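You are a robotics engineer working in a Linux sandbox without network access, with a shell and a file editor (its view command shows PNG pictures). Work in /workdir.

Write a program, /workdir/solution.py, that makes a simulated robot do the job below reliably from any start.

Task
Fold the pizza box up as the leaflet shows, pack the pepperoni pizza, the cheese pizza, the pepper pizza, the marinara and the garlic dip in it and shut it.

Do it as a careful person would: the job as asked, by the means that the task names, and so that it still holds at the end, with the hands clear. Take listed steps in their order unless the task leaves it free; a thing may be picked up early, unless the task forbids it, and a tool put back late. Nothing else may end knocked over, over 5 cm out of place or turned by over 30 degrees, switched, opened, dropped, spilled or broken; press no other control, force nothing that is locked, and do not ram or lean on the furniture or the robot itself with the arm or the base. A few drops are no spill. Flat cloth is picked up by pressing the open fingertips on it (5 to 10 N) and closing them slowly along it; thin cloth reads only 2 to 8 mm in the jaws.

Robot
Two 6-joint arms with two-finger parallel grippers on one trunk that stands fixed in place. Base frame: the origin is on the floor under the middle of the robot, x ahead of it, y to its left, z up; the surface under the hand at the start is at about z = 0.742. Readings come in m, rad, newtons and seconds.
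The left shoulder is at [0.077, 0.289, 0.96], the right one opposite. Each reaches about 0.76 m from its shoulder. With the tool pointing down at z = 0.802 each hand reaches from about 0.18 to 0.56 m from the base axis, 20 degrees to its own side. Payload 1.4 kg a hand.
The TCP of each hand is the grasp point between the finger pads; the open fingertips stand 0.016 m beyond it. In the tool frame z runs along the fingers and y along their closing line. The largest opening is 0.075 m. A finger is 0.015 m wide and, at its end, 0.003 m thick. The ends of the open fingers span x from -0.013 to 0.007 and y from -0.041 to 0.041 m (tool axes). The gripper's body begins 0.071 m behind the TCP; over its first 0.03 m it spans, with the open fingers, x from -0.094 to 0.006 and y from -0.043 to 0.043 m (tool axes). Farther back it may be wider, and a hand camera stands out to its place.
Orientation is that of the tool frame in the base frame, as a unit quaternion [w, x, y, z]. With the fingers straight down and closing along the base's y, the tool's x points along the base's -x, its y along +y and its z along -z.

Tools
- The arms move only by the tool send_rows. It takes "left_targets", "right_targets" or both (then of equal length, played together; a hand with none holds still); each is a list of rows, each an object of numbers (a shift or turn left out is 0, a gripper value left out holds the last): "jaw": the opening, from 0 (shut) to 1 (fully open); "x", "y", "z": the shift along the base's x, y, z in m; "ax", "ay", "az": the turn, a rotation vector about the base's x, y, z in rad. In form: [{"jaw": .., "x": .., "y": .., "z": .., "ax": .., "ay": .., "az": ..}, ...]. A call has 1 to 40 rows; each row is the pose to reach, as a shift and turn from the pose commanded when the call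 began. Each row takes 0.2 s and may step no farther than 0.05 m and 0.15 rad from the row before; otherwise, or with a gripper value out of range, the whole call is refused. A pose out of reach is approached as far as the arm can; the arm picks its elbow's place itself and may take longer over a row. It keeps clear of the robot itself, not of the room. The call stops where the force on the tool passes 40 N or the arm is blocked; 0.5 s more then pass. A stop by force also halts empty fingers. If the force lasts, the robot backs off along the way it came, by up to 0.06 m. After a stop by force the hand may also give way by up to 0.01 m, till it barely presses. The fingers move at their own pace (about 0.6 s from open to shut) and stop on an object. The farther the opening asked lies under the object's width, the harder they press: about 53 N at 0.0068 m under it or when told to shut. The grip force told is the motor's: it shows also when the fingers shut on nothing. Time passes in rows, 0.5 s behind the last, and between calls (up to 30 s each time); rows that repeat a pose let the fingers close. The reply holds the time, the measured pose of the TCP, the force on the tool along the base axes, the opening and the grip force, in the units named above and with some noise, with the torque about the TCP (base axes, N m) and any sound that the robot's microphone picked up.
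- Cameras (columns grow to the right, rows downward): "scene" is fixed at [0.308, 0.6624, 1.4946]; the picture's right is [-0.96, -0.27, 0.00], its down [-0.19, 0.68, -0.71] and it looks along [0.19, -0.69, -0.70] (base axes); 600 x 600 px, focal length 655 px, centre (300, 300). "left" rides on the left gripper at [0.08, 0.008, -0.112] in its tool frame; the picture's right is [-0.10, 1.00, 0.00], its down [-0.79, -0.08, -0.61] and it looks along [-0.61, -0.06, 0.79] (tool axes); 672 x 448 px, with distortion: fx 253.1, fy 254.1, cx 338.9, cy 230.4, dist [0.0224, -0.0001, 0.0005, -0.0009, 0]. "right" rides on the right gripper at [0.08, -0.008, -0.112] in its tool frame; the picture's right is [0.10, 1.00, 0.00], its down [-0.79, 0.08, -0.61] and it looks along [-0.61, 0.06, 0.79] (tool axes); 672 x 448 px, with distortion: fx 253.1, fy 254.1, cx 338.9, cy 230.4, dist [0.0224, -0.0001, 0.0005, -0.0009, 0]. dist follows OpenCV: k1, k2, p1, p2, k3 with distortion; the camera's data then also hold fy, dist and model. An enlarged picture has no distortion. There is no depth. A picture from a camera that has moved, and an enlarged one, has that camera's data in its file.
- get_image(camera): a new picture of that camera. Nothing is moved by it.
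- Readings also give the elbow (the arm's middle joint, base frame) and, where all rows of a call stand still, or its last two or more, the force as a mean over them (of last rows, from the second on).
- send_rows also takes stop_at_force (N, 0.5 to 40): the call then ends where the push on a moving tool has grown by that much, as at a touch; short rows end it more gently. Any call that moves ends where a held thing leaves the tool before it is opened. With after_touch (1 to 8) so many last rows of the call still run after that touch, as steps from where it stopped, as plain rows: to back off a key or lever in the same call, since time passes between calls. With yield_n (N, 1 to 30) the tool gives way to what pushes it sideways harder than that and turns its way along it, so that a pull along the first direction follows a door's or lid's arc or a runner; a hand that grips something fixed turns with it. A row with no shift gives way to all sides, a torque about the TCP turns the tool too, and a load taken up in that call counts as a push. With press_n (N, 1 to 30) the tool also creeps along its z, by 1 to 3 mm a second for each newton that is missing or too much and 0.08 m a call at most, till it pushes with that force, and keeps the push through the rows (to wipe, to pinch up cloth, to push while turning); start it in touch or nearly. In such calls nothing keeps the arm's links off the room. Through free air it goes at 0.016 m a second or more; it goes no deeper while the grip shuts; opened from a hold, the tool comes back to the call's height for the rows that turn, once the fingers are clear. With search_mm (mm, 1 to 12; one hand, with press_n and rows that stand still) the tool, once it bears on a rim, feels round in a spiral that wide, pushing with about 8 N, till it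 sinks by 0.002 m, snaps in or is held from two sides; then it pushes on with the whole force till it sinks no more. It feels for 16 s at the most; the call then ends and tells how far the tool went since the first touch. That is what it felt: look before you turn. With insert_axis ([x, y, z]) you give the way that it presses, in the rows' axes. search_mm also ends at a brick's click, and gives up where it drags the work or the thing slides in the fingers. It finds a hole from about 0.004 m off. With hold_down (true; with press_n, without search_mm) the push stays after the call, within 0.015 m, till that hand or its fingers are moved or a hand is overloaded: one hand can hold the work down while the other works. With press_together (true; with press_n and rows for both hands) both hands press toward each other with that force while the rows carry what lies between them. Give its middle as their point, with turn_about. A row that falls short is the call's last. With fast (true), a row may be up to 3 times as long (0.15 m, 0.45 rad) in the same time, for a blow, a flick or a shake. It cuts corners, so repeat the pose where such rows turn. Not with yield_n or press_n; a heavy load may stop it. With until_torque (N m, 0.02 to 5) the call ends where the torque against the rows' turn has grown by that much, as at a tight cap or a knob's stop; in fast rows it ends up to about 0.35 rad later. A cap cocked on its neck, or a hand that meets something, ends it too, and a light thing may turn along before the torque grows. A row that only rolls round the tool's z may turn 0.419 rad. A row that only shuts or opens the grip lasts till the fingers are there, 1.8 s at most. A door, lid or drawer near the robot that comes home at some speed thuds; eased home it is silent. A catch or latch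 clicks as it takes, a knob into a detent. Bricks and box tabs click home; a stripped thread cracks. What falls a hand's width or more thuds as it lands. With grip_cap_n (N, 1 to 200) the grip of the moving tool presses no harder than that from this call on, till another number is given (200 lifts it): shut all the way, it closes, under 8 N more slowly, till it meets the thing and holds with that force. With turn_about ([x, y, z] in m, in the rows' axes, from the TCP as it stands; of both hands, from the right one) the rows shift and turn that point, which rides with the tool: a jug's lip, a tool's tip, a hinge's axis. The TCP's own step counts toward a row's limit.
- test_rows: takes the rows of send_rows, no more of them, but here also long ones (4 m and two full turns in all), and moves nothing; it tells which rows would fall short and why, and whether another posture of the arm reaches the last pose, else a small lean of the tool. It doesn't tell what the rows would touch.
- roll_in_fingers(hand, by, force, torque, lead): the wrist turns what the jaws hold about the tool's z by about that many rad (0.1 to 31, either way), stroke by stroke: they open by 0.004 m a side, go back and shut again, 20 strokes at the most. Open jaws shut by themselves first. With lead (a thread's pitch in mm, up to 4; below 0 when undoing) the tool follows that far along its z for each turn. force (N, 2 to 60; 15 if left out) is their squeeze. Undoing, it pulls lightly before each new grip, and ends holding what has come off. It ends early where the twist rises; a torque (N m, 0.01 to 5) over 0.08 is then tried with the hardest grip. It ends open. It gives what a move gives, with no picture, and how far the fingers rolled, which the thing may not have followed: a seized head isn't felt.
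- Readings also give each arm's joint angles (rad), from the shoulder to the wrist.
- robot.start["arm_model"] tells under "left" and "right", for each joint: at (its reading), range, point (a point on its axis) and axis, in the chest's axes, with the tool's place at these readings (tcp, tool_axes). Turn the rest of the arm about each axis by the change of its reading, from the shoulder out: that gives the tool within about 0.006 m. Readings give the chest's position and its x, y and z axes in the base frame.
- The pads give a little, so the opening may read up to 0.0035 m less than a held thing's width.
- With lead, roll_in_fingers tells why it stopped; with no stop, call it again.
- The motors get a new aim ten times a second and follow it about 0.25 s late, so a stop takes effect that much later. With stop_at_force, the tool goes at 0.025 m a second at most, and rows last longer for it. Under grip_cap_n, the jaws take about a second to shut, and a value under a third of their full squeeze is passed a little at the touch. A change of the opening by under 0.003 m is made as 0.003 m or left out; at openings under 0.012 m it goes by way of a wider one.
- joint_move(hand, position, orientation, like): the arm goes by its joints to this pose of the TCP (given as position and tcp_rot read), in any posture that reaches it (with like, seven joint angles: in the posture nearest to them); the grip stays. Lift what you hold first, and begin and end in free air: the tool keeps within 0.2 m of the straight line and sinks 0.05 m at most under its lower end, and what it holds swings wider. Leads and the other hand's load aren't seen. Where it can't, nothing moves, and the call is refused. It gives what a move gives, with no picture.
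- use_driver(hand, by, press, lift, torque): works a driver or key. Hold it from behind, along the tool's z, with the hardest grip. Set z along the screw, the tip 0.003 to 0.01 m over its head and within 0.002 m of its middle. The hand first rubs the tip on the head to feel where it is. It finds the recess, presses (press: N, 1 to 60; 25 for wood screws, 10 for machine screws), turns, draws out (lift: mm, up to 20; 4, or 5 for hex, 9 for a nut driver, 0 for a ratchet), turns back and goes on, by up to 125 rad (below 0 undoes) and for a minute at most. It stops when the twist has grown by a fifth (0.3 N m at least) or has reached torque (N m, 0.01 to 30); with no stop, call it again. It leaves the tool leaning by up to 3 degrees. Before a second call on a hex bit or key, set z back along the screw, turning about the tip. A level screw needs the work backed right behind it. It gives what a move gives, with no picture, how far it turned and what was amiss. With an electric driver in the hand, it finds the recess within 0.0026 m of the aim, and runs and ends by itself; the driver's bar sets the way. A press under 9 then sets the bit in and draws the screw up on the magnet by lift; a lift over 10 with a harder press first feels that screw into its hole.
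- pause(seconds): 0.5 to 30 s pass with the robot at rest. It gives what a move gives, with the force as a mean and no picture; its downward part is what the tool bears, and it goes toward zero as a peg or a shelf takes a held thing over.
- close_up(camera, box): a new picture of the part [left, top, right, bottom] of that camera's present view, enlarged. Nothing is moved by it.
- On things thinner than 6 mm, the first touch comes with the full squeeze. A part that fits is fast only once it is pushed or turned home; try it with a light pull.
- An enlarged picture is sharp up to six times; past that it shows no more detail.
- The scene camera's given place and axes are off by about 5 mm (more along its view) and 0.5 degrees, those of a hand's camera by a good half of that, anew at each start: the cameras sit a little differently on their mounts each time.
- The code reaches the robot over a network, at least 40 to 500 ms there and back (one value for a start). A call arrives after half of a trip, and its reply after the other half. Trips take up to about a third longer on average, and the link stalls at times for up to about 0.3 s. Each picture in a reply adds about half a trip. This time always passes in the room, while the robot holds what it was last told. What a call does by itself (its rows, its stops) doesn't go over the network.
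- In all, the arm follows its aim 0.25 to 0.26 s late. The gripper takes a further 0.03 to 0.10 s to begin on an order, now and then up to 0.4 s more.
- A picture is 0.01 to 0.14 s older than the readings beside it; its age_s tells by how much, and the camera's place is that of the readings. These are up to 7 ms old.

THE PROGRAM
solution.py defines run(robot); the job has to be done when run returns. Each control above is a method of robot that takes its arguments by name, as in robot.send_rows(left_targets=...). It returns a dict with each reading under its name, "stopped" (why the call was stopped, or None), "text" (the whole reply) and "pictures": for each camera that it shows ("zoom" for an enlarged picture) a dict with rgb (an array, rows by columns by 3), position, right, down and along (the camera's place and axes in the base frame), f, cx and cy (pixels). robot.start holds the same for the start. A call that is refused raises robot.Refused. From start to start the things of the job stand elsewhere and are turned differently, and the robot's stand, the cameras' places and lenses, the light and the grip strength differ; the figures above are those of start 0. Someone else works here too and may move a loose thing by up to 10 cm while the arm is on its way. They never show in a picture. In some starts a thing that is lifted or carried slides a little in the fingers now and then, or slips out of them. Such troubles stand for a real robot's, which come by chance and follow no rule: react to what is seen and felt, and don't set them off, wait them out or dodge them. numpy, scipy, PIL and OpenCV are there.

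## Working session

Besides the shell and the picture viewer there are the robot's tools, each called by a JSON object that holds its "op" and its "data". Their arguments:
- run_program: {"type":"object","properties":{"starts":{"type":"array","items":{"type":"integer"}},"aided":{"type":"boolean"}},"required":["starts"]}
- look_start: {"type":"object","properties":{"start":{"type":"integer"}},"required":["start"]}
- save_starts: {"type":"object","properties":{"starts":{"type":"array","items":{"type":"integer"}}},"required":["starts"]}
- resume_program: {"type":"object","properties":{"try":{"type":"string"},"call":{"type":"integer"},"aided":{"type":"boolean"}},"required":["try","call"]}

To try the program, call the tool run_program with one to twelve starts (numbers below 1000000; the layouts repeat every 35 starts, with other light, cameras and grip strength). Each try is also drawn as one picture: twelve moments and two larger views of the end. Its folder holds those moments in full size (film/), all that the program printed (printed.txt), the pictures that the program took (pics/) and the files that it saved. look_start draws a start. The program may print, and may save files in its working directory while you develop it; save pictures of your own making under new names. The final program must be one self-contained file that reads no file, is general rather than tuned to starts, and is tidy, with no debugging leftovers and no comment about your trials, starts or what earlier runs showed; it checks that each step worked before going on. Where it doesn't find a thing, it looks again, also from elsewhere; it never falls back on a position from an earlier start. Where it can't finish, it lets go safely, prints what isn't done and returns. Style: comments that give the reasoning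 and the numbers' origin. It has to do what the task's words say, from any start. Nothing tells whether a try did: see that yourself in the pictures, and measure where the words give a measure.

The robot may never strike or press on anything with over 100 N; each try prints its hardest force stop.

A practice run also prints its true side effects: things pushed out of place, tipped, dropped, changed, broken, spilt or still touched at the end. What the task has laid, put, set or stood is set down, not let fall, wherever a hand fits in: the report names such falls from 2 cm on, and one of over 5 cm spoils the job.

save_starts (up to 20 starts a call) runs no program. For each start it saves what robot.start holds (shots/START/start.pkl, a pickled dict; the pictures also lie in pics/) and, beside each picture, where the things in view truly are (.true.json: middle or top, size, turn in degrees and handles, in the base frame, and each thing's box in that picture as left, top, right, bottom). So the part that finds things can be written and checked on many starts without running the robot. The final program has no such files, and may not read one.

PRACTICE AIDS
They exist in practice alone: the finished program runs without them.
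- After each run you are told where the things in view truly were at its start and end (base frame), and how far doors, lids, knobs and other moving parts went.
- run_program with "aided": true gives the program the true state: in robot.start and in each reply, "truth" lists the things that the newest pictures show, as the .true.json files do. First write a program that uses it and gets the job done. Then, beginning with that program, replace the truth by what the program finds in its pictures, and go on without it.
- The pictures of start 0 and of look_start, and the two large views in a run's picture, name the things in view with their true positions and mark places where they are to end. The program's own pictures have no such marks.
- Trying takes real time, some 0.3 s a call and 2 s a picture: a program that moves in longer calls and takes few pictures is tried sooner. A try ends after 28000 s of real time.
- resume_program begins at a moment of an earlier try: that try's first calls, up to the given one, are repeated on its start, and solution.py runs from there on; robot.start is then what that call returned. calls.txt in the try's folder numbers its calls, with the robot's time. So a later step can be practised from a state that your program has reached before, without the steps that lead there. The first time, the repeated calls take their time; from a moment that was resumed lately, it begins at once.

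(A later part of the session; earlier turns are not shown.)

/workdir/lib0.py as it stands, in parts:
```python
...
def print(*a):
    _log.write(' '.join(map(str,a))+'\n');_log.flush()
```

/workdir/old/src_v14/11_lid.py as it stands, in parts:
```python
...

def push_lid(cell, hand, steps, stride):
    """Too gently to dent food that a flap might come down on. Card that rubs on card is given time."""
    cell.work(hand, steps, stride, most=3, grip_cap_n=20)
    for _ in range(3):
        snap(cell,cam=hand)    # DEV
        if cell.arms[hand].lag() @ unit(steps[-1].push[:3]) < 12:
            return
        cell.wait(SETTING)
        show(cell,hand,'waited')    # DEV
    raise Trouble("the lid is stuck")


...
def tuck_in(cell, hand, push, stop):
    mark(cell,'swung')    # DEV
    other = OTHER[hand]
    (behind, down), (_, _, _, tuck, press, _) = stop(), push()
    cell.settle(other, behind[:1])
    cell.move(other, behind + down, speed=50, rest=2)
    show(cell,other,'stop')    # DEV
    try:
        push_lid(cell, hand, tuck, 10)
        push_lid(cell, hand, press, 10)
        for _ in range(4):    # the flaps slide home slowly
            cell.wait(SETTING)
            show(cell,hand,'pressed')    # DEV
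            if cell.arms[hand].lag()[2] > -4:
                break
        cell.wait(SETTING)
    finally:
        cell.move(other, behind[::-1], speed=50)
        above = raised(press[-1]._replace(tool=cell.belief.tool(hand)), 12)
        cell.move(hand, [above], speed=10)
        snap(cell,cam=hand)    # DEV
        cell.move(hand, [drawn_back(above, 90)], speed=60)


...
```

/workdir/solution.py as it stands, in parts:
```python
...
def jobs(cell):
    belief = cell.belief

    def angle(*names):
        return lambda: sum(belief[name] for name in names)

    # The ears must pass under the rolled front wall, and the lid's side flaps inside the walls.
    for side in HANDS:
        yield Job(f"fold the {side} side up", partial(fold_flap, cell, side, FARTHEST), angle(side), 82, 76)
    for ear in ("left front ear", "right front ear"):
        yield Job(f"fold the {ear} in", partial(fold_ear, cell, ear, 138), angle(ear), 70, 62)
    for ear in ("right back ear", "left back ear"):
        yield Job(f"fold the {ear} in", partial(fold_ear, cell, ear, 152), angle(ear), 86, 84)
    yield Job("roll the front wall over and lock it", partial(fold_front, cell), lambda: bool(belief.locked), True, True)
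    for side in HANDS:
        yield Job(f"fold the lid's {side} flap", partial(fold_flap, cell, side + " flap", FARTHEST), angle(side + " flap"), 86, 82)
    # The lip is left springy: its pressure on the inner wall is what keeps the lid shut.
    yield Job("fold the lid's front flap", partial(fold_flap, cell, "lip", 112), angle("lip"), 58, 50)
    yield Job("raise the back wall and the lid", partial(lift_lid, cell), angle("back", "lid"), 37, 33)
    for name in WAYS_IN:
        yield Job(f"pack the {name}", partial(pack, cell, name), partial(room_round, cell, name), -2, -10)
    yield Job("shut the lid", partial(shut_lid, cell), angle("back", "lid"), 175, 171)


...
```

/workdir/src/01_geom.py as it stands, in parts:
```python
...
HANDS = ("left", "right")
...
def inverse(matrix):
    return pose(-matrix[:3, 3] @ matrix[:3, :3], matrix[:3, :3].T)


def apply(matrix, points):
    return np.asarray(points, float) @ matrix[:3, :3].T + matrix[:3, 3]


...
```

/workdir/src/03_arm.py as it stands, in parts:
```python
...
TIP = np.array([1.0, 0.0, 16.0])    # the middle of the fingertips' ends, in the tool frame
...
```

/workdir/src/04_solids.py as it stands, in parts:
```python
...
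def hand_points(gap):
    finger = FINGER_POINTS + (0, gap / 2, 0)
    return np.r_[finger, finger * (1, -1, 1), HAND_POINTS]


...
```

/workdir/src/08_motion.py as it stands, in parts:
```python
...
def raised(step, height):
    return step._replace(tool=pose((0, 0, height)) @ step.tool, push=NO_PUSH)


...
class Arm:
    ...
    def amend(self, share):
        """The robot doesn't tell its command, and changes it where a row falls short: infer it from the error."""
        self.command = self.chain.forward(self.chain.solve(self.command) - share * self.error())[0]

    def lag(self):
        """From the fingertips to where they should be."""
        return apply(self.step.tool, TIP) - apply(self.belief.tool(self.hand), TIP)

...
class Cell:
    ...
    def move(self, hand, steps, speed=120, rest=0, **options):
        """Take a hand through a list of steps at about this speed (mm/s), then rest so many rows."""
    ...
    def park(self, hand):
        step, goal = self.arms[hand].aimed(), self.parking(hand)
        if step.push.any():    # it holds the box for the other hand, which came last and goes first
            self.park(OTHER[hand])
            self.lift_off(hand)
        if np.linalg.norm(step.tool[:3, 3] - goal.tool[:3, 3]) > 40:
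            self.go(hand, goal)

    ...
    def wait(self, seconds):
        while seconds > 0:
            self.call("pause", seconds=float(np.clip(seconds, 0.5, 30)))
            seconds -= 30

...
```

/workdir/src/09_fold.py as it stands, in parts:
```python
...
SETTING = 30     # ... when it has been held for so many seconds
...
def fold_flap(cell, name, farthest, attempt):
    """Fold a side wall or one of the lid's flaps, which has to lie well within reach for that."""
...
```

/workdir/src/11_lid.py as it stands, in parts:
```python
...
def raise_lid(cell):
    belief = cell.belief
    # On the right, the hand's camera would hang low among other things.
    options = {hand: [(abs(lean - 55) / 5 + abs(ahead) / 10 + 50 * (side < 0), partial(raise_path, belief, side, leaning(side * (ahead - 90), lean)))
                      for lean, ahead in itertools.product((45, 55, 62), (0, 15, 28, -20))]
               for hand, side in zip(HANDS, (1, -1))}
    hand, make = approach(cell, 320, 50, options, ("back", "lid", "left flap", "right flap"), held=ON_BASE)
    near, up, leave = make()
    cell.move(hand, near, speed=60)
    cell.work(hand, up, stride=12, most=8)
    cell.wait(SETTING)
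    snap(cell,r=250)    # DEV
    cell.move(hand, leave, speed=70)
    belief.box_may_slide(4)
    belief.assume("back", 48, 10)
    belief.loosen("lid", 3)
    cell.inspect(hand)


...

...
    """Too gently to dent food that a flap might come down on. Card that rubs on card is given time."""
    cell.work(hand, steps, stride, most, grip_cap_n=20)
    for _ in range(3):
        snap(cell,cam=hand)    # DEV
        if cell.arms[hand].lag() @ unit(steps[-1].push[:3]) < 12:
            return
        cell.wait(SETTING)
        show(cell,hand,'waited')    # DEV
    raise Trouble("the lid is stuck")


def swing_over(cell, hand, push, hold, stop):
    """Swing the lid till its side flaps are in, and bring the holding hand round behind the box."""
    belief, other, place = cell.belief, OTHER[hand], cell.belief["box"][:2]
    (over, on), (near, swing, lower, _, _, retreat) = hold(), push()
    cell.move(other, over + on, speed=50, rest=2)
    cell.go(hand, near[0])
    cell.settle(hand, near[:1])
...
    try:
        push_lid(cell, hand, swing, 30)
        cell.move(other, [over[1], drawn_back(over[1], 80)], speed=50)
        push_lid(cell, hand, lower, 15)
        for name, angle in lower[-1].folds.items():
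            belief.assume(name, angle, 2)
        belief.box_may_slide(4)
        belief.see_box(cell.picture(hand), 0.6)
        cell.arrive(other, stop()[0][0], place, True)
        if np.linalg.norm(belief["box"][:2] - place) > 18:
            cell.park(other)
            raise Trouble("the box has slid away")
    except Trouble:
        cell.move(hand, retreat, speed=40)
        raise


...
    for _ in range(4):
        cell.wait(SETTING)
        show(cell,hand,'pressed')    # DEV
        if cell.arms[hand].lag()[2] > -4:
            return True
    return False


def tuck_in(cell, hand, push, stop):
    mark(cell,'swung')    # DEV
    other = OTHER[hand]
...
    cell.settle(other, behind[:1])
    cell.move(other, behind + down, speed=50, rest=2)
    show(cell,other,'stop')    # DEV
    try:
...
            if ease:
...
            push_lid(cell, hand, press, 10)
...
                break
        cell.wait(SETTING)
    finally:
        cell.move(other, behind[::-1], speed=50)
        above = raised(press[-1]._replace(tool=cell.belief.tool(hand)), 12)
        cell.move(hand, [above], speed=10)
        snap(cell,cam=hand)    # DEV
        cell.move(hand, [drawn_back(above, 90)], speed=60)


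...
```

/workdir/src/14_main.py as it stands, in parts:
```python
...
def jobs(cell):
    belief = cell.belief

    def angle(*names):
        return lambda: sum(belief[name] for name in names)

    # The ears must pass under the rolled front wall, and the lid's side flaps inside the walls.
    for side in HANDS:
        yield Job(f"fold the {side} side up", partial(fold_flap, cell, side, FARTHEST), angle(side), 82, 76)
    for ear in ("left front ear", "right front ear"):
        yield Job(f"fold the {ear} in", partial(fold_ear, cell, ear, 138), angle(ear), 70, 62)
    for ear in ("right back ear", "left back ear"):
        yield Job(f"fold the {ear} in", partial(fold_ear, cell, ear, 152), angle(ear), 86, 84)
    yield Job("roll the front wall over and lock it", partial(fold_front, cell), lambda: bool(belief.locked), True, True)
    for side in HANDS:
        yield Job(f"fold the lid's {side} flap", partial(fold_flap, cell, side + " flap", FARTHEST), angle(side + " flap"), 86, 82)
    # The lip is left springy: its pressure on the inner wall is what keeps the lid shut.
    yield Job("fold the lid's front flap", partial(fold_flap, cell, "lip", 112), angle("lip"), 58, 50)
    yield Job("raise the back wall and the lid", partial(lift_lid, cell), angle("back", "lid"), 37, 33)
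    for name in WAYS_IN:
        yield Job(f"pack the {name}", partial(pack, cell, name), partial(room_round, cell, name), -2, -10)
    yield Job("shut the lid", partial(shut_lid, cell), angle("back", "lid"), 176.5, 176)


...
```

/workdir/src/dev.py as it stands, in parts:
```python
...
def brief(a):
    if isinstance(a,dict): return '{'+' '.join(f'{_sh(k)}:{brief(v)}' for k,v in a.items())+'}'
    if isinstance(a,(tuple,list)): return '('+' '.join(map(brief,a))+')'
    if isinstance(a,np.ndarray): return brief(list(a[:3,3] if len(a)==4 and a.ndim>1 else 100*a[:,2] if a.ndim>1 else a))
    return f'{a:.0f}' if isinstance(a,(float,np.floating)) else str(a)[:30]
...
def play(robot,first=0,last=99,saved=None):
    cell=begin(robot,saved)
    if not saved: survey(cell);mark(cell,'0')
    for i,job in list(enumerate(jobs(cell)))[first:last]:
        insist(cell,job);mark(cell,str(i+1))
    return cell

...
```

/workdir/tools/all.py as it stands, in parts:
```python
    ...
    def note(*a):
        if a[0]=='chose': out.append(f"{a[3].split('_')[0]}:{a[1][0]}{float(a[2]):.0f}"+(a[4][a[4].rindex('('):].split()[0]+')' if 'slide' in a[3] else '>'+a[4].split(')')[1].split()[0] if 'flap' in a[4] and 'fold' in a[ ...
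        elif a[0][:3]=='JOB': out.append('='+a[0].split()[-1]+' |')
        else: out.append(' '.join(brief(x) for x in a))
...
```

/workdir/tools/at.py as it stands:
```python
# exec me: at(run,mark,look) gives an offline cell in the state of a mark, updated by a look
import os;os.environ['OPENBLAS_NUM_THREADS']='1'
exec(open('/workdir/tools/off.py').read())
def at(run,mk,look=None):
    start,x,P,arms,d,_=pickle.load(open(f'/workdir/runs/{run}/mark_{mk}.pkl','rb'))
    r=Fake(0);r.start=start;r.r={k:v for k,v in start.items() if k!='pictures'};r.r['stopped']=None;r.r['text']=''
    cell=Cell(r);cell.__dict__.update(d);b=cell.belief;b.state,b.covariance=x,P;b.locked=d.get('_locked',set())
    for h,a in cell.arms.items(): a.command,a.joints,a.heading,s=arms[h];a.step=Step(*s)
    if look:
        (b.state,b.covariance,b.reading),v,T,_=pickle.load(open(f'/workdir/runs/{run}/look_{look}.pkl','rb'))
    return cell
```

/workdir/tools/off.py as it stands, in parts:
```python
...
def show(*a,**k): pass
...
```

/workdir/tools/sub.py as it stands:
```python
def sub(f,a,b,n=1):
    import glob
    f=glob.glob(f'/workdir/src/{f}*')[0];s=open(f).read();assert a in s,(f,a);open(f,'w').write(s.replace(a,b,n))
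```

```bash
cd /workdir && grep -c "pressed" runs/083_start*/log.txt | cut -d: -f2 | tr '\n' ' '; grep -c "50 \* (side < 0)" src/11_lid.py; python3 - <<'E'
exec(open('tools/sub.py').read())
sub('11','''def push_lid(cell, hand, steps, stride):''','''def push_lid(cell, hand, steps, stride, most=3.0):''')
sub('11','''stride, most=3, grip_cap_n=20)''','''stride, most, grip_cap_n=20)''')
sub('11','''    cell.move(hand, near, speed=60)
    try:
''','''    cell.move(hand, near, speed=60, rest=1)
    cell.arms[hand].amend(0.7)
    try:
''')
sub('11','''def tuck_in(cell, hand, push, stop):''','''def slides_home(cell, hand):
    """Whether the pressed lid comes down within two minutes; its flaps slide slowly."""
    for _ in range(4):
        cell.wait(SETTING)
        show(cell,hand,'pressed')    # DEV
        if cell.arms[hand].lag()[2] > -4:
            return True
    return False


def tuck_in(cell, hand, push, stop):''')
sub('11','(behind, down), (_, _, _, tuck, press, _) = stop(), push()','(behind, down), (_, _, lower, tuck, press, _) = stop(), push()')
sub('11','''        push_lid(cell, hand, tuck, 10)
        push_lid(cell, hand, press, 10)
        for _ in range(4):    # the flaps slide home slowly
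            cell.wait(SETTING)
            show(cell,hand,'pressed')    # DEV
            if cell.arms[hand].lag()[2] > -4:
                break
''','''        for ease in ([], [raised(press[1], 0), raised(lower[0], 0)]):    # the lip may have come down on top of the wall
            if ease:
                cell.move(hand, ease, speed=30)
                show(cell,hand,'eased')    # DEV
            if ease or not getattr(cell,'miss',0):    # DEV
             push_lid(cell, hand, tuck, 10, 4.5)
            push_lid(cell, hand, press, 10)
            if slides_home(cell, hand):
                break
''')
sub('14','angle("back", "lid"), 175, 171)','angle("back", "lid"), 176.5, 176)')
E
cat fin; for n in 0 1 4 15; do python3 tools/all.py $n > /tmp/all$n.txt 2>&1 & [ $n = 1 ] && wait; done; wait; cat /tmp/all{0,1,4,15}.txt | cut -c1-900 | awk -F'|' '{print substr($1,1,22),"|",$8,"|",$9,"|",$10,"|",$11,"|",$17,$18}'
```

```text
1 1 1 1 1 1 1 1 0 8 1 1 1
#!/bin/bash
# builds the final solution.py
cd /workdir; cat src/[0-9]*.py | grep -v '# DEV' > solution.py; python3 -c "exec(open('solution.py').read())"; wc solution.py
0 [ 313. -191.   -6.]  |  fold:r14 =93  |  fold:r37 =46  |  fold:r17 =88  |  tip:r4 slide:r0(420) fold:l14 double:l3 roll:l7 ridge 4 (-70 20 0) =1  |  slide:r1(373) pack:l2 =4   rake:l5 pack:r1 =4 
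1 [ 388. -152.   -3.]  |  slide:r0(340) fold:l8 =91  |  slide:r0(400) tip:l2 fold:l9 double:r2 roll:l4 ridge 4 (-70 20 0) =1  |  slide:r0(252) prise:r0 prise:r0 fold:r14>155 =93  |  prise:r2 prise:r1 fold:r18>155 =93  |  pack:l7 =6   pack:l1 =6 
4 [ 402. -183.    3.]  |  slide:r0(430) fold:r33 =55  |  fold:r17 =88  |  tip:r6 fold:l13 double:r2 roll:l6 ridge 4 (-70 20 0) =1  |  slide:r0(252) prise:r0 prise:r0 fold:r14>155 =93  |  slide:r1(369) pack:l3 =4   pack:r1 =7 
15 [ 465. -183.    3.] |  slide:r0(430) fold:r33 =55  |  fold:r17 =88  |  tip:r8 fold:r8 double:r2 roll:l6 ridge 4 (-70 20 0) =1  |  slide:r0(252) prise:r0 prise:r0 fold:r14>155 =93  |  rake:l5 pack:l1 =4   pack:r6 =7 
```

```bash
cd /workdir && python3 - <<'E'
exec(open('tools/sub.py').read())
sub('11','''            if ease or not getattr(cell,'miss',0):    # DEV
             push_lid(''','''            push_lid(''')
E
for n in 0 1 4 15; do grep -o "fold:[lr][0-9]*>[0-9]*\|slide:[lr][0-9]*([0-9]*) raise:[lr][0-9]*\|tip:[lr][0-9]* raise:[lr][0-9]*\|FAIL.*\|TROUBLE[^|]*" /tmp/all$n.txt | tr '\n' ' '; echo; done
python3 - <<'E'
exec(open('tools/at.py').read())
c=at('083_start51',8,'482_right');b=c.belief
print(b['right flap'],b['left flap'],b['box'].round())
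def fold(cell,name,hand,make,g):
    print(hand,brief(make.args[1:]))
    for s in make()[2][-3:]: print(apply(inverse(b.box)@s.tool,TIP).round(1),s.gap,s.squeeze,s.push.round(1),s.folds, apply(inverse(b.box)@s.tool,hand_points(s.gap))[:,2].min())
fold_flap(c,'right flap',155,0)
E
```

```text
fold:r14>155 fold:r15>155 tip:r4 raise:l11 
fold:r14>155 fold:r18>155 slide:r0(320) raise:l3 
fold:r14>155 fold:r14>155 tip:r7 raise:l3 
fold:r14>155 fold:r14>155 tip:r7 raise:l3 
49.01195156109265 91.69367208228905 [ 250. -109.  734.    0.    0.   -4.]
  > room 9(J4@9) trunk 69@15 other 292@11 card 3@11 clutter 9@1 /21 cost 18
  no: left (right flap (15 42 28 0 14 49) 155 {} None 10) room -8(J6@6) trunk 43@10 other 45@0 card -10@12 clutter 7@1 /22
  no: left (right flap (15 42 28 0 14 49) 155 {} None 14) room -8(J6@6) trunk 48@11 other 45@0 card -10@11 clutter 7@1 /20
  no: left (right flap (15 42 28 0 17 49) 155 {} None 10) room -8(J6@6) trunk 44@10 other 46@0 card -10@12 clutter 6@1 /22
  no: right (right flap (15 42 28 180 14 41) 155 {} None 14) room 22(J3@11) trunk 62@9 other 278@11 card 3@11 clutter 13@1 /21
  no: right (right flap (15 42 28 180 14 33) 155 {} None 14) room 22(J3@11) trunk 62@9 other 278@11 card 3@11 clutter 9@1 /21
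  no: right (right flap (15 42 28 180 14 49) 155 {} None 14) room 22(J3@11) trunk 62@9 other 278@11 card 3@11 clutter 17@1 /20
  no: left (right flap (15 42 28 0 14 49) 155 {} None 10) room -7(J6@6) trunk 38@12 other 43@0 card -10@12 clutter 7@1 /22
  no: left (right flap (15 42 28 0 14 49) 155 {} None 14) room -7(J6@6) trunk 49@11 other 43@0 card -10@11 clutter 7@1 /20
  no: left (right flap (15 42 28 0 17 49) 155 {} None 10) room -7(J6@6) trunk 38@12 other 44@0 card -10@12 clutter 6@1 /22
  no: right (right flap (15 42 28 180 14 41) 155 {} None 14) room 23(J3@11) trunk 58@9 other 277@11 card 3@11 clutter 13@1 /21
  no: right (right flap (15 42 28 180 14 33) 155 {} None 14) room 23(J3@11) trunk 58@9 other 277@11 card 3@11 clutter 9@1 /21
  no: right (right flap (15 42 28 180 14 49) 155 {} None 14) room 23(J3@11) trunk 58@9 other 277@11 card 3@11 clutter 17@1 /20
  no: left (right flap (15 42 28 0 14 49) 155 {} None 10) room -9(J6@6) trunk 51@10 other 46@0 card -10@12 clutter 7@1 /22
  no: left (right flap (15 42 28 0 14 49) 155 {} None 14) room -9(J6@6) trunk 51@11 other 46@0 card -10@11 clutter 7@1 /20
  no: left (right flap (15 42 28 0 17 49) 155 {} None 10) room -9(J6@6) trunk 52@10 other 48@0 card -10@12 clutter 6@1 /22
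  no: right (right flap (15 42 28 180 14 41) 155 {} None 14) room 21(J3@11) trunk 65@14 other 279@11 card 3@11 clutter 13@1 /21
  no: right (right flap (15 42 28 180 14 33) 155 {} None 14) room 21(J3@11) trunk 65@14 other 279@11 card 3@11 clutter 9@1 /21
  no: right (right flap (15 42 28 180 14 49) 155 {} None 14) room 21(J3@11) trunk 66@9 other 279@11 card 3@11 clutter 17@1 /20
  no: left (right flap (15 42 28 0 14 49) 155 {} None 10) room -6(J6@6) trunk 39@12 other 41@0 card -10@12 clutter 7@1 /22
  no: left (right flap (15 42 28 0 14 49) 155 {} None 14) room -6(J6@6) trunk 43@9 other 41@0 card -10@11 clutter 7@1 /20
  no: left (right flap (15 42 28 0 17 49) 155 {} None 10) room -6(J6@6) trunk 37@12 other 41@0 card -10@12 clutter 6@1 /22
  no: right (right flap (15 42 28 180 14 41) 155 {} None 14) room 24(J3@11) trunk 53@9 other 277@11 card 3@11 clutter 13@1 /21
  no: right (right flap (15 42 28 180 14 33) 155 {} None 14) room 24(J3@11) trunk 53@9 other 277@11 card 3@11 clutter 9@1 /21
  no: right (right flap (15 42 28 180 14 49) 155 {} None 14) room 24(J3@11) trunk 53@9 other 277@11 card 3@11 clutter 17@1 /20
  no: left (right flap (15 42 28 0 14 49) 155 {} None 10) room -9(J6@6) trunk 15@1 other 47@0 card -10@12 clutter 7@1 /22
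  no: left (right flap (15 42 28 0 14 49) 155 {} None 14) room -9(J6@6) trunk 15@1 other 47@0 card -10@11 clutter 7@1 /20
  no: left (right flap (15 42 28 0 17 49) 155 {} None 10) room -10(J6@6) trunk 15@1 other 49@0 card -10@12 clutter 6@1 /22
  no: right (right flap (15 42 28 180 14 41) 155 {} None 14) room 21(J3@11) trunk 60@14 other 280@11 card 3@11 clutter 13@1 /21
  no: right (right flap (15 42 28 180 14 33) 155 {} None 14) room 21(J3@11) trunk 60@14 other 280@11 card 3@11 clutter 9@1 /21
  no: right (right flap (15 42 28 180 14 49) 155 {} None 14) room 21(J3@11) trunk 67@8 other 280@11 card 3@11 clutter 17@1 /20
  > room 9(J4@9) trunk 69@15 other 292@11 card 3@11 clutter 9@1 /21 cost 18
chose right 18.1 fold_path (right flap (15 42 12 180 14 41) 155 {} None 14) None
right (right flap (15 42 12 180 14 41) 155 {} None 14)
[187.9 -64.7  17.8] 3.0 True [0. 0. 0. 0. 0. 0.] {'right flap': np.float64(141.0)} 14.222172596961164
[187.9 -64.7  17.8] 3.0 True [  0.2   3.2 -14.6  -0.    0.    0. ] {'right flap': np.float64(141.0)} 14.222172596961164
[187.9 -64.7  10.8] 9.386906538395348 False [  0.2   3.2 -14.6  -0.    0.    0. ] {'right flap': np.float64(141.0)} 4.7403932895026415
```

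```bash
cd /workdir && cat > exp.py <<'E'
_pl=push_lid
def push_lid(cell,hand,steps,stride,most=3.0):
    if most>4 and int(cell.lane[0,3])%4==0 and not _S.get('missed'):
        _S['missed']=1;note('FORCED MISS');return
    _pl(cell,hand,steps,stride,most)
@guarded
def run(robot):
    cell=play(robot)
    for h in HANDS: cell.park(h)
E
./mk; rm -rf old/src_v15; cp -r src old/src_v15; df -h /workdir | tail -1
```

```text
/dev/vda        252G   12G   70G  15% /
```

{"op": "run_program", "data": {"starts": [37,38,40,41,43,45,46,49,51,70,71,85], "aided": true}}

```text
start 37: the program ran to its end; ended at 2757 s after 855 calls; force stops 0; side effects: none; picture: runs/087_start37/film.png
truly, at the start (base frame, m): pizza box middle [0.453, -0.175, 0.743], turned -87.0 degrees; pepperoni pizza middle [0.572, 0.089, 0.759], turned -84.0 degrees; pizza box inside top [0.454, -0.175, 0.744], turned -87.0 degrees; cheese pizza middle [0.499, 0.082, 0.759], turned -83.0 degrees; pepper pizza middle [0.425, 0.076, 0.759], turned -86.0 degrees; marinara middle [0.35, 0.11, 0.76], turned -85.0 degrees; garlic dip middle [0.356, 0.031, 0.76], turned -85.0 degrees; pizza box inner wall middle [0.296, -0.182, 0.743], turned to 0.0 degrees (shut 90.0, open 0.0); pizza box wall top middle [0.323, -0.181, 0.743], turned to -0.0 degrees (shut 90.0, open 0.0); pizza box front wall middle [0.351, -0.179, 0.743], turned to -0.0 degrees (shut 90.0, open 0.0); pizza box left front ear middle [0.345, -0.064, 0.743], turned to -0.0 degrees (shut 90.0, open 0.0); orange t-shirt middle [0.357, 0.324, 0.768], its own corners (two of the hem, then the upper outer ends) [[0.386, 0.272, 0.747], [0.336, 0.292, 0.743], [0.389, 0.337, 0.742], [0.212, 0.306, 0.749]], the middle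 of its top edge [0.314, 0.359, 0.743], 20% lying open; pizza box right front ear middle [0.355, -0.295, 0.743], turned to -0.0 degrees (shut 90.0, open 0.0); pizza box left side middle [0.447, -0.059, 0.743], turned to 0.0 degrees (shut 90.0, open 0.0); pizza box right side middle [0.458, -0.291, 0.743], turned to 0.0 degrees (shut 90.0, open 0.0); crayons middle [0.553, 0.337, 0.751], turned -77.0 degrees
truly, at the end (base frame, m): pizza box middle [0.357, -0.18, 0.743], turned -67.0 degrees; pizza box inside top [0.358, -0.18, 0.744], turned -67.0 degrees; pepper pizza middle [0.405, -0.222, 0.754], turned -159.0 degrees; marinara middle [0.337, -0.229, 0.755], turned -13.0 degrees; orange t-shirt middle [0.357, 0.324, 0.768], its own corners (two of the hem, then the upper outer ends) [[0.386, 0.272, 0.747], [0.336, 0.292, 0.743], [0.389, 0.337, 0.742], [0.212, 0.306, 0.749]], the middle of its top edge [0.314, 0.359, 0.743], 20% lying open; folded orange t-shirt middle [0.415, -0.442, 0.772], turned -84.0 degrees; pizza box right side middle [0.392, -0.265, 0.768], turned to 89.4 degrees (shut 90.0, open 0.0); pizza box right lid wing middle [0.393, -0.258, 0.771], turned to 92.8 degrees (shut 90.0, open 0.0); folded orange t-shirt middle [0.416, -0.451, 0.752], turned -85.0 degrees; pizza box wall top middle [0.289, -0.209, 0.792], turned to 81.8 degrees (shut 90.0, open 0.0); pizza box inner wall middle [0.292, -0.207, 0.769], turned to 97.2 degrees (shut 90.0, open 0.0); pizza box front wall middle [0.286, -0.21, 0.768], turned to 89.5 degrees (shut 90.0, open 0.0); pizza box lid flap middle [0.296, -0.206, 0.768], turned to 86.5 degrees (shut 90.0, open 0.0); pizza box lid middle [0.363, -0.178, 0.79], turned to 93.4 degrees (shut 90.0, open 0.0); pizza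 box right back ear middle [0.449, -0.211, 0.768], turned to 89.5 degrees (shut 90.0, open 0.0); crayons middle [0.553, 0.337, 0.751], turned -77.0 degrees
truly, parts that move: pizza box inner wall turns from 90 (shut) to 0 (open) degrees: 0 at the start, 0 to 154.8 on the way, 97.2 at the end; pizza box wall top turns from 90 (shut) to 0 (open) degrees: -0 at the start, -0 to 83.9 on the way, 81.8 at the end; pizza box front wall turns from 90 (shut) to 0 (open) degrees: -0 at the start, -0.1 to 90.7 on the way, 89.5 at the end; pizza box left front ear turns from 90 (shut) to 0 (open) degrees: -0 at the start, -37.9 to 137.2 on the way, 89.6 at the end; pizza box right front ear turns from 90 (shut) to 0 (open) degrees: -0 at the start, -20.6 to 139.9 on the way, 89.6 at the end; pizza box left side turns from 90 (shut) to 0 (open) degrees: 0 at the start, 0 to 150.5 on the way, 89.4 at the end; pizza box right side turns from 90 (shut) to 0 (open) degrees: 0 at the start, 0 to 145.2 on the way, 89.4 at the end; pizza box right back ear turns from 90 (shut) to 0 (open) degrees: 0 at the start, -20.9 to 146.3 on the way, 89.5 at the end

start 38: the program ran to its end; ended at 2565 s after 773 calls; force stops 0; side effects: none; picture: runs/087_start38/film.png
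truly, at the start (base frame, m): pizza box middle [0.332, -0.103, 0.74], turned -89.0 degrees; pepperoni pizza middle [0.595, 0.149, 0.756], turned -93.0 degrees; pizza box inside top [0.333, -0.103, 0.741], turned -89.0 degrees; cheese pizza middle [0.521, 0.155, 0.756], turned -91.0 degrees; pepper pizza middle [0.447, 0.16, 0.756], turned -94.0 degrees; marinara middle [0.378, 0.204, 0.757], turned -94.0 degrees; garlic dip middle [0.372, 0.125, 0.757], turned -94.0 degrees; pizza box front wall middle [0.23, -0.105, 0.74], turned to -0.0 degrees (shut 90.0, open 0.0); pizza box left front ear middle [0.227, 0.011, 0.74], turned to -0.0 degrees (shut 90.0, open 0.0); pizza box left side middle [0.33, 0.013, 0.74], turned to 0.0 degrees (shut 90.0, open 0.0); pizza box wall top middle [0.203, -0.105, 0.74], turned to -0.0 degrees (shut 90.0, open 0.0); pizza box inner wall middle [0.175, -0.106, 0.74], turned to 0.0 degrees (shut 90.0, open 0.0); pizza box back wall middle [0.433, -0.101, 0.74], turned to -0.0 degrees (shut 90.0, open 0.0); pizza box left back ear middle [0.43, 0.015, 0.74], turned to 0.0 degrees (shut 90.0, open 0.0); pizza box right front ear middle [0.231, -0.221, 0.74], turned to -0.0 degrees (shut 90.0, open 0.0); pizza box right side middle [0.334, -0.219, 0.74], turned to 0.0 degrees (shut 90.0, open 0.0)
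truly, at the end (base frame, m): pizza box middle [0.354, -0.095, 0.74], turned -87.0 degrees; pizza box inside top [0.356, -0.095, 0.741], turned -87.0 degrees; pepper pizza middle [0.385, -0.15, 0.751], turned 3.0 degrees; marinara middle [0.319, -0.138, 0.752], turned -5.0 degrees; garlic dip middle [0.315, -0.058, 0.752], turned -4.0 degrees; folded orange t-shirt middle [0.318, -0.358, 0.769], turned -94.0 degrees; orange t-shirt middle [0.4, 0.408, 0.765], its own corners (two of the hem, then the upper outer ends) [[0.419, 0.351, 0.744], [0.374, 0.38, 0.74], [0.434, 0.415, 0.739], [0.254, 0.417, 0.745]], the middle of its top edge [0.364, 0.45, 0.74], 20% lying open; folded orange t-shirt middle [0.317, -0.366, 0.749], turned -96.0 degrees; pizza box right side middle [0.358, -0.187, 0.764], turned to 89.7 degrees (shut 90.0, open 0.0); pizza box right lid wing middle [0.363, -0.18, 0.767], turned to 93.9 degrees (shut 90.0, open 0.0); pizza box right front ear middle [0.283, -0.161, 0.764], turned to 89.6 degrees (shut 90.0, open 0.0); prize tray middle [0.539, -0.363, 0.753], turned -94.0 degrees; pizza box right back ear middle [0.43, -0.156, 0.764], turned to 89.4 degrees (shut 90.0, open 0.0); pizza box wall top middle [0.28, -0.098, 0.789], turned to 86.2 degrees (shut 90.0, open 0.0); pizza box lid middle [0.361, -0.095, 0.786], turned to 94.7 degrees (shut 90.0, open 0.0); crayons middle [0.596, 0.385, 0.748], turned -88.0 degrees
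truly, parts that move: pizza box front wall turns from 90 (shut) to 0 (open) degrees: -0 at the start, -0.6 to 90.7 on the way, 89.4 at the end; pizza box left front ear turns from 90 (shut) to 0 (open) degrees: -0 at the start, -51.9 to 137.5 on the way, 89.6 at the end; pizza box left side turns from 90 (shut) to 0 (open) degrees: 0 at the start, 0 to 154.2 on the way, 90.4 at the end; pizza box wall top turns from 90 (shut) to 0 (open) degrees: -0 at the start, -0.3 to 88.1 on the way, 86.2 at the end; pizza box inner wall turns from 90 (shut) to 0 (open) degrees: 0 at the start, 0 to 154.9 on the way, 93 at the end; pizza box back wall turns from 90 (shut) to 0 (open) degrees: -0 at the start, -1.3 to 90.5 on the way, 87.6 at the end; pizza box left back ear turns from 90 (shut) to 0 (open) degrees: 0 at the start, -52.4 to 152.4 on the way, 89.5 at the end; pizza box right front ear turns from 90 (shut) to 0 (open) degrees: -0 at the start, -36.9 to 139.8 on the way, 89.6 at the end

start 40: the program ran to its end; ended at 2898 s after 820 calls; force stops 2, the hardest at 40 N; side effects: none; picture: runs/087_start40/film.png
truly, at the start (base frame, m): pizza box middle [0.381, -0.106, 0.751], turned -77.0 degrees; pepperoni pizza middle [0.661, 0.173, 0.767], turned -87.0 degrees; pizza box inside top [0.383, -0.105, 0.753], turned -77.0 degrees; cheese pizza middle [0.587, 0.17, 0.767], turned -85.0 degrees; pepper pizza middle [0.513, 0.168, 0.767], turned -88.0 degrees; marinara middle [0.44, 0.206, 0.768], turned -88.0 degrees; garlic dip middle [0.443, 0.126, 0.768], turned -88.0 degrees; pizza box left front ear middle [0.254, -0.017, 0.751], turned to -0.0 degrees (shut 90.0, open 0.0); pizza box front wall middle [0.282, -0.129, 0.751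], turned to -0.0 degrees (shut 90.0, open 0.0); pizza box wall top middle [0.255, -0.136, 0.751], turned to -0.0 degrees (shut 90.0, open 0.0); pizza box inner wall middle [0.229, -0.142, 0.751], turned to -0.0 degrees (shut 90.0, open 0.0); pizza box left side middle [0.354, 0.007, 0.751], turned to 0.0 degrees (shut 90.0, open 0.0); pizza box right front ear middle [0.308, -0.243, 0.751], turned to -0.0 degrees (shut 90.0, open 0.0); orange t-shirt middle [0.442, 0.41, 0.776], its own corners (two of the hem, then the upper outer ends) [[0.466, 0.356, 0.756], [0.419, 0.38, 0.752], [0.475, 0.421, 0.751], [0.296, 0.405, 0.757]], the middle of its top edge [0.402, 0.449, 0.752], 20% lying open; pizza box right side middle [0.408, -0.219, 0.751], turned to 0.0 degrees (shut 90.0, open 0.0); pizza box left back ear middle [0.452, 0.03, 0.751], turned to 0.0 degrees (shut 90.0, open 0.0)
truly, at the end (base frame, m): pizza box middle [0.355, -0.111, 0.751], turned -67.0 degrees; pizza box inside top [0.357, -0.11, 0.753], turned -67.0 degrees; pepper pizza middle [0.404, -0.153, 0.762], turned 21.0 degrees; marinara middle [0.337, -0.161, 0.763], turned 27.0 degrees; garlic dip middle [0.305, -0.088, 0.763], turned 24.0 degrees; folded orange t-shirt middle [0.439, -0.36, 0.781], turned -85.0 degrees; orange t-shirt middle [0.442, 0.41, 0.776], its own corners (two of the hem, then the upper outer ends) [[0.466, 0.356, 0.756], [0.419, 0.38, 0.752], [0.475, 0.421, 0.751], [0.296, 0.405, 0.757]], the middle of its top edge [0.402, 0.449, 0.752], 20% lying open; folded orange t-shirt middle [0.439, -0.367, 0.76], turned -88.0 degrees; pizza box right side middle [0.391, -0.195, 0.776], turned to 89.7 degrees (shut 90.0, open 0.0); pizza box right lid wing middle [0.393, -0.188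, 0.78], turned to 92.9 degrees (shut 90.0, open 0.0); pizza box wall top middle [0.287, -0.14, 0.801], turned to 85.9 degrees (shut 90.0, open 0.0); pizza box front wall middle [0.284, -0.141, 0.776], turned to 89.4 degrees (shut 90.0, open 0.0); pizza box inner wall middle [0.291, -0.138, 0.777], turned to 93.2 degrees (shut 90.0, open 0.0); pizza box lid flap middle [0.295, -0.137, 0.776], turned to 85.6 degrees (shut 90.0, open 0.0); pizza box lid middle [0.361, -0.108, 0.798], turned to 94.1 degrees (shut 90.0, open 0.0); pizza box back wall middle [0.426, -0.08, 0.776], turned to 87.5 degrees (shut 90.0, open 0.0)
truly, parts that move: pizza box left front ear turns from 90 (shut) to 0 (open) degrees: -0 at the start, -44.9 to 137.2 on the way, 89.6 at the end; pizza box front wall turns from 90 (shut) to 0 (open) degrees: -0 at the start, -0.1 to 90.7 on the way, 89.4 at the end; pizza box wall top turns from 90 (shut) to 0 (open) degrees: -0 at the start, -0 to 88.3 on the way, 85.9 at the end; pizza box inner wall turns from 90 (shut) to 0 (open) degrees: -0 at the start, -0 to 155.1 on the way, 93.2 at the end; pizza box left side turns from 90 (shut) to 0 (open) degrees: 0 at the start, 0 to 152.3 on the way, 89.5 at the end; pizza box right front ear turns from 90 (shut) to 0 (open) degrees: -0 at the start, -28.1 to 140.3 on the way, 89.6 at the end; pizza box right side turns from 90 (shut) to 0 (open) degrees: 0 at the start, 0 to 148.3 on the way, 89.7 at the end; pizza box left back ear turns from 90 (shut) to 0 (open) degrees: 0 at the start, -45.3 to 152.1 on the way, 89.4 at the end
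Trouble when trying to fold the lid's front flap: stopped in row 3 (right hand): the force on the tool passed its limit at 40 N (the readings are from after the stop); the commanded pose is now the measured one

start 41: the program ran to its end; ended at 3188 s after 908 calls; force stops 0; side effects: none; picture: runs/087_start41/film.png
truly, at the start (base frame, m): pizza box middle [0.375, -0.102, 0.748], turned -97.0 degrees; pepperoni pizza middle [0.534, 0.157, 0.764], turned -84.0 degrees; pizza box inside top [0.377, -0.102, 0.75], turned -97.0 degrees; cheese pizza middle [0.46, 0.15, 0.764], turned -82.0 degrees; pepper pizza middle [0.387, 0.144, 0.764], turned -85.0 degrees; marinara middle [0.311, 0.178, 0.765], turned -85.0 degrees; garlic dip middle [0.318, 0.098, 0.765], turned -85.0 degrees; pizza box front wall middle [0.274, -0.09, 0.748], turned to -0.0 degrees (shut 90.0, open 0.0); pizza box wall top middle [0.247, -0.087, 0.748], turned to -0.0 degrees (shut 90.0, open 0.0); pizza box inner wall middle [0.22, -0.083, 0.748], turned to 0.0 degrees (shut 90.0, open 0.0); pizza box left side middle [0.389, 0.013, 0.748], turned to 0.0 degrees (shut 90.0, open 0.0); pizza box right side middle [0.361, -0.218, 0.748], turned to 0.0 degrees (shut 90.0, open 0.0); pizza box left front ear middle [0.287, 0.025, 0.748], turned to -0.0 degrees (shut 90.0, open 0.0); pizza box right front ear middle [0.259, -0.205, 0.748], turned to -0.0 degrees (shut 90.0, open 0.0); pizza box back wall middle [0.476, -0.114, 0.748], turned to -0.0 degrees (shut 90.0, open 0.0); pizza box left back ear middle [0.489, 0.001, 0.748], turned to 0.0 degrees (shut 90.0, open 0.0)
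truly, at the end (base frame, m): pizza box middle [0.355, -0.1, 0.748], turned -67.0 degrees; pizza box inside top [0.357, -0.099, 0.75], turned -67.0 degrees; cheese pizza middle [0.382, -0.095, 0.759], turned 22.0 degrees; pepper pizza middle [0.403, -0.139, 0.759], turned -158.0 degrees; marinara middle [0.337, -0.152, 0.76], turned 29.0 degrees; garlic dip middle [0.306, -0.078, 0.76], turned 28.0 degrees; folded orange t-shirt middle [0.328, -0.382, 0.778], turned -87.0 degrees; orange t-shirt middle [0.316, 0.389, 0.773], its own corners (two of the hem, then the upper outer ends) [[0.342, 0.335, 0.752], [0.294, 0.359, 0.748], [0.349, 0.4, 0.748], [0.17, 0.38, 0.754]], the middle of its top edge [0.276, 0.427, 0.748], 20% lying open; folded orange t-shirt middle [0.327, -0.391, 0.757], turned -90.0 degrees; crayons middle [0.513, 0.39, 0.757], turned -81.0 degrees; pizza box right side middle [0.391, -0.184, 0.773], turned to 89.8 degrees (shut 90.0, open 0.0); pizza box right lid wing middle [0.392, -0.177, 0.778], turned to 94.2 degrees (shut 90.0, open 0.0); prize tray middle [0.549, -0.362, 0.762], turned -92.0 degrees; yo-yo middle [0.529, 0.286, 0.763], turned -87.0 degrees; pizza box wall top middle [0.288, -0.129, 0.797], turned to 84.4 degrees (shut 90.0, open 0.0); pizza box front wall middle [0.285, -0.13, 0.773], turned to 89.4 degrees (shut 90.0, open 0.0)
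truly, parts that move: pizza box front wall turns from 90 (shut) to 0 (open) degrees: -0 at the start, -4.1 to 90.7 on the way, 89.4 at the end; pizza box wall top turns from 90 (shut) to 0 (open) degrees: -0 at the start, -0.4 to 86.7 on the way, 84.4 at the end; pizza box inner wall turns from 90 (shut) to 0 (open) degrees: 0 at the start, 0 to 154.8 on the way, 94.7 at the end; pizza box left side turns from 90 (shut) to 0 (open) degrees: 0 at the start, 0 to 154.8 on the way, 89.3 at the end; pizza box right side turns from 90 (shut) to 0 (open) degrees: 0 at the start, 0 to 147.7 on the way, 89.8 at the end; pizza box left front ear turns from 90 (shut) to 0 (open) degrees: -0 at the start, -54 to 140.3 on the way, 89.6 at the end; pizza box right front ear turns from 90 (shut) to 0 (open) degrees: -0 at the start, -27.8 to 139.9 on the way, 89.6 at the end; pizza box back wall turns from 90 (shut) to 0 (open) degrees: -0 at the start, -1.3 to 90.5 on the way, 87.5 at the end
Trouble when trying to fold the left side up: a path is out of the right arm's reach

start 43: the program ran to its end; ended at 3194 s after 863 calls; force stops 0; side effects: none; picture: runs/087_start43/film.png
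truly, at the start (base frame, m): pizza box middle [0.366, -0.204, 0.739], turned -100.0 degrees; pepperoni pizza middle [0.534, 0.052, 0.755], turned -91.0 degrees; pizza box inside top [0.368, -0.204, 0.74], turned -100.0 degrees; cheese pizza middle [0.46, 0.054, 0.755], turned -89.0 degrees; pepper pizza middle [0.386, 0.056, 0.755], turned -92.0 degrees; marinara middle [0.315, 0.098, 0.756], turned -91.0 degrees; garlic dip middle [0.313, 0.018, 0.756], turned -91.0 degrees; pizza box front wall middle [0.267, -0.187, 0.739], turned to -0.0 degrees (shut 90.0, open 0.0); pizza box wall top middle [0.239, -0.182, 0.739], turned to -0.0 degrees (shut 90.0, open 0.0); pizza box right side middle [0.347, -0.318, 0.739], turned to 0.0 degrees (shut 90.0, open 0.0); wooden serving board middle [0.419, 0.055, 0.741], turned -91.0 degrees; pizza box inner wall middle [0.212, -0.178, 0.739], turned to 0.0 degrees (shut 90.0, open 0.0); pizza box left side middle [0.386, -0.089, 0.739], turned to 0.0 degrees (shut 90.0, open 0.0); pizza box right front ear middle [0.246, -0.301, 0.739], turned to -0.0 degrees (shut 90.0, open 0.0); pizza box back wall middle [0.466, -0.221, 0.739], turned to -0.0 degrees (shut 90.0, open 0.0); pizza box left front ear middle [0.285, -0.072, 0.739], turned to -0.0 degrees (shut 90.0, open 0.0)
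truly, at the end (base frame, m): pizza box middle [0.346, -0.201, 0.739], turned -68.0 degrees; pepperoni pizza middle [0.355, -0.148, 0.75], turned 21.0 degrees; pizza box inside top [0.348, -0.201, 0.74], turned -68.0 degrees; cheese pizza middle [0.378, -0.197, 0.75], turned -158.0 degrees; pepper pizza middle [0.393, -0.244, 0.75], turned -158.0 degrees; marinara middle [0.325, -0.255, 0.751], turned -20.0 degrees; garlic dip middle [0.297, -0.178, 0.751], turned -20.0 degrees; orange t-shirt middle [0.338, 0.302, 0.764], its own corners (two of the hem, then the upper outer ends) [[0.361, 0.247, 0.743], [0.315, 0.273, 0.739], [0.372, 0.312, 0.738], [0.192, 0.301, 0.744]], the middle of its top edge [0.3, 0.342, 0.739], 20% lying open; folded orange t-shirt middle [0.302, -0.475, 0.768], turned -93.0 degrees; pizza box right side middle [0.38, -0.286, 0.763], turned to 90.0 degrees (shut 90.0, open 0.0); pizza box right lid wing middle [0.382, -0.279, 0.766], turned to 93.8 degrees (shut 90.0, open 0.0); folded orange t-shirt middle [0.303, -0.481, 0.748], turned -93.0 degrees; pizza box wall top middle [0.278, -0.229, 0.788], turned to 91.6 degrees (shut 90.0, open 0.0); pizza box front wall middle [0.275, -0.23, 0.763], turned to 89.4 degrees (shut 90.0, open 0.0); pizza box inner wall middle [0.281, -0.227, 0.764], turned to 87.6 degrees (shut 90.0, open 0.0); pizza box lid flap middle [0.286, -0.226, 0.761], turned to 84.6 degrees (shut 90.0, open 0.0)
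truly, parts that move: pizza box front wall turns from 90 (shut) to 0 (open) degrees: -0 at the start, -4.1 to 90.7 on the way, 89.4 at the end; pizza box wall top turns from 90 (shut) to 0 (open) degrees: -0 at the start, -0.3 to 93.8 on the way, 91.6 at the end; pizza box right side turns from 90 (shut) to 0 (open) degrees: 0 at the start, 0 to 149.1 on the way, 90 at the end; pizza box inner wall turns from 90 (shut) to 0 (open) degrees: 0 at the start, 0 to 154.9 on the way, 87.6 at the end; pizza box left side turns from 90 (shut) to 0 (open) degrees: 0 at the start, 0 to 153.2 on the way, 89.7 at the end; pizza box right front ear turns from 90 (shut) to 0 (open) degrees: -0 at the start, -31.9 to 140.2 on the way, 89.6 at the end; pizza box back wall turns from 90 (shut) to 0 (open) degrees: -0 at the start, -1.3 to 90.5 on the way, 87.6 at the end; pizza box left front ear turns from 90 (shut) to 0 (open) degrees: -0 at the start, -48.3 to 137.2 on the way, 89.6 at the end

start 45: the program ran to its end; ended at 2873 s after 861 calls; force stops 0; side effects: none; picture: runs/087_start45/film.png
truly, at the start (base frame, m): pizza box middle [0.381, -0.158, 0.748], turned -94.0 degrees; pepperoni pizza middle [0.582, 0.08, 0.764], turned -96.0 degrees; pizza box inside top [0.383, -0.158, 0.749], turned -94.0 degrees; cheese pizza middle [0.509, 0.088, 0.764], turned -94.0 degrees; pepper pizza middle [0.435, 0.096, 0.764], turned -97.0 degrees; marinara middle [0.368, 0.144, 0.765], turned -96.0 degrees; garlic dip middle [0.359, 0.065, 0.765], turned -96.0 degrees; pizza box front wall middle [0.28, -0.152, 0.748], turned to -0.0 degrees (shut 90.0, open 0.0); pizza box left front ear middle [0.286, -0.036, 0.748], turned to -0.0 degrees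 (shut 90.0, open 0.0); pizza box wall top middle [0.252, -0.15, 0.748], turned to -0.0 degrees (shut 90.0, open 0.0); pizza box left side middle [0.388, -0.042, 0.748], turned to 0.0 degrees (shut 90.0, open 0.0); pizza box inner wall middle [0.225, -0.148, 0.748], turned to 0.0 degrees (shut 90.0, open 0.0); pizza box back wall middle [0.482, -0.165, 0.748], turned to -0.0 degrees (shut 90.0, open 0.0); pizza box right front ear middle [0.271, -0.268, 0.748], turned to -0.0 degrees (shut 90.0, open 0.0); pizza box left back ear middle [0.489, -0.049, 0.748], turned to 0.0 degrees (shut 90.0, open 0.0); pizza box right side middle [0.374, -0.274, 0.748], turned to 0.0 degrees (shut 90.0, open 0.0)
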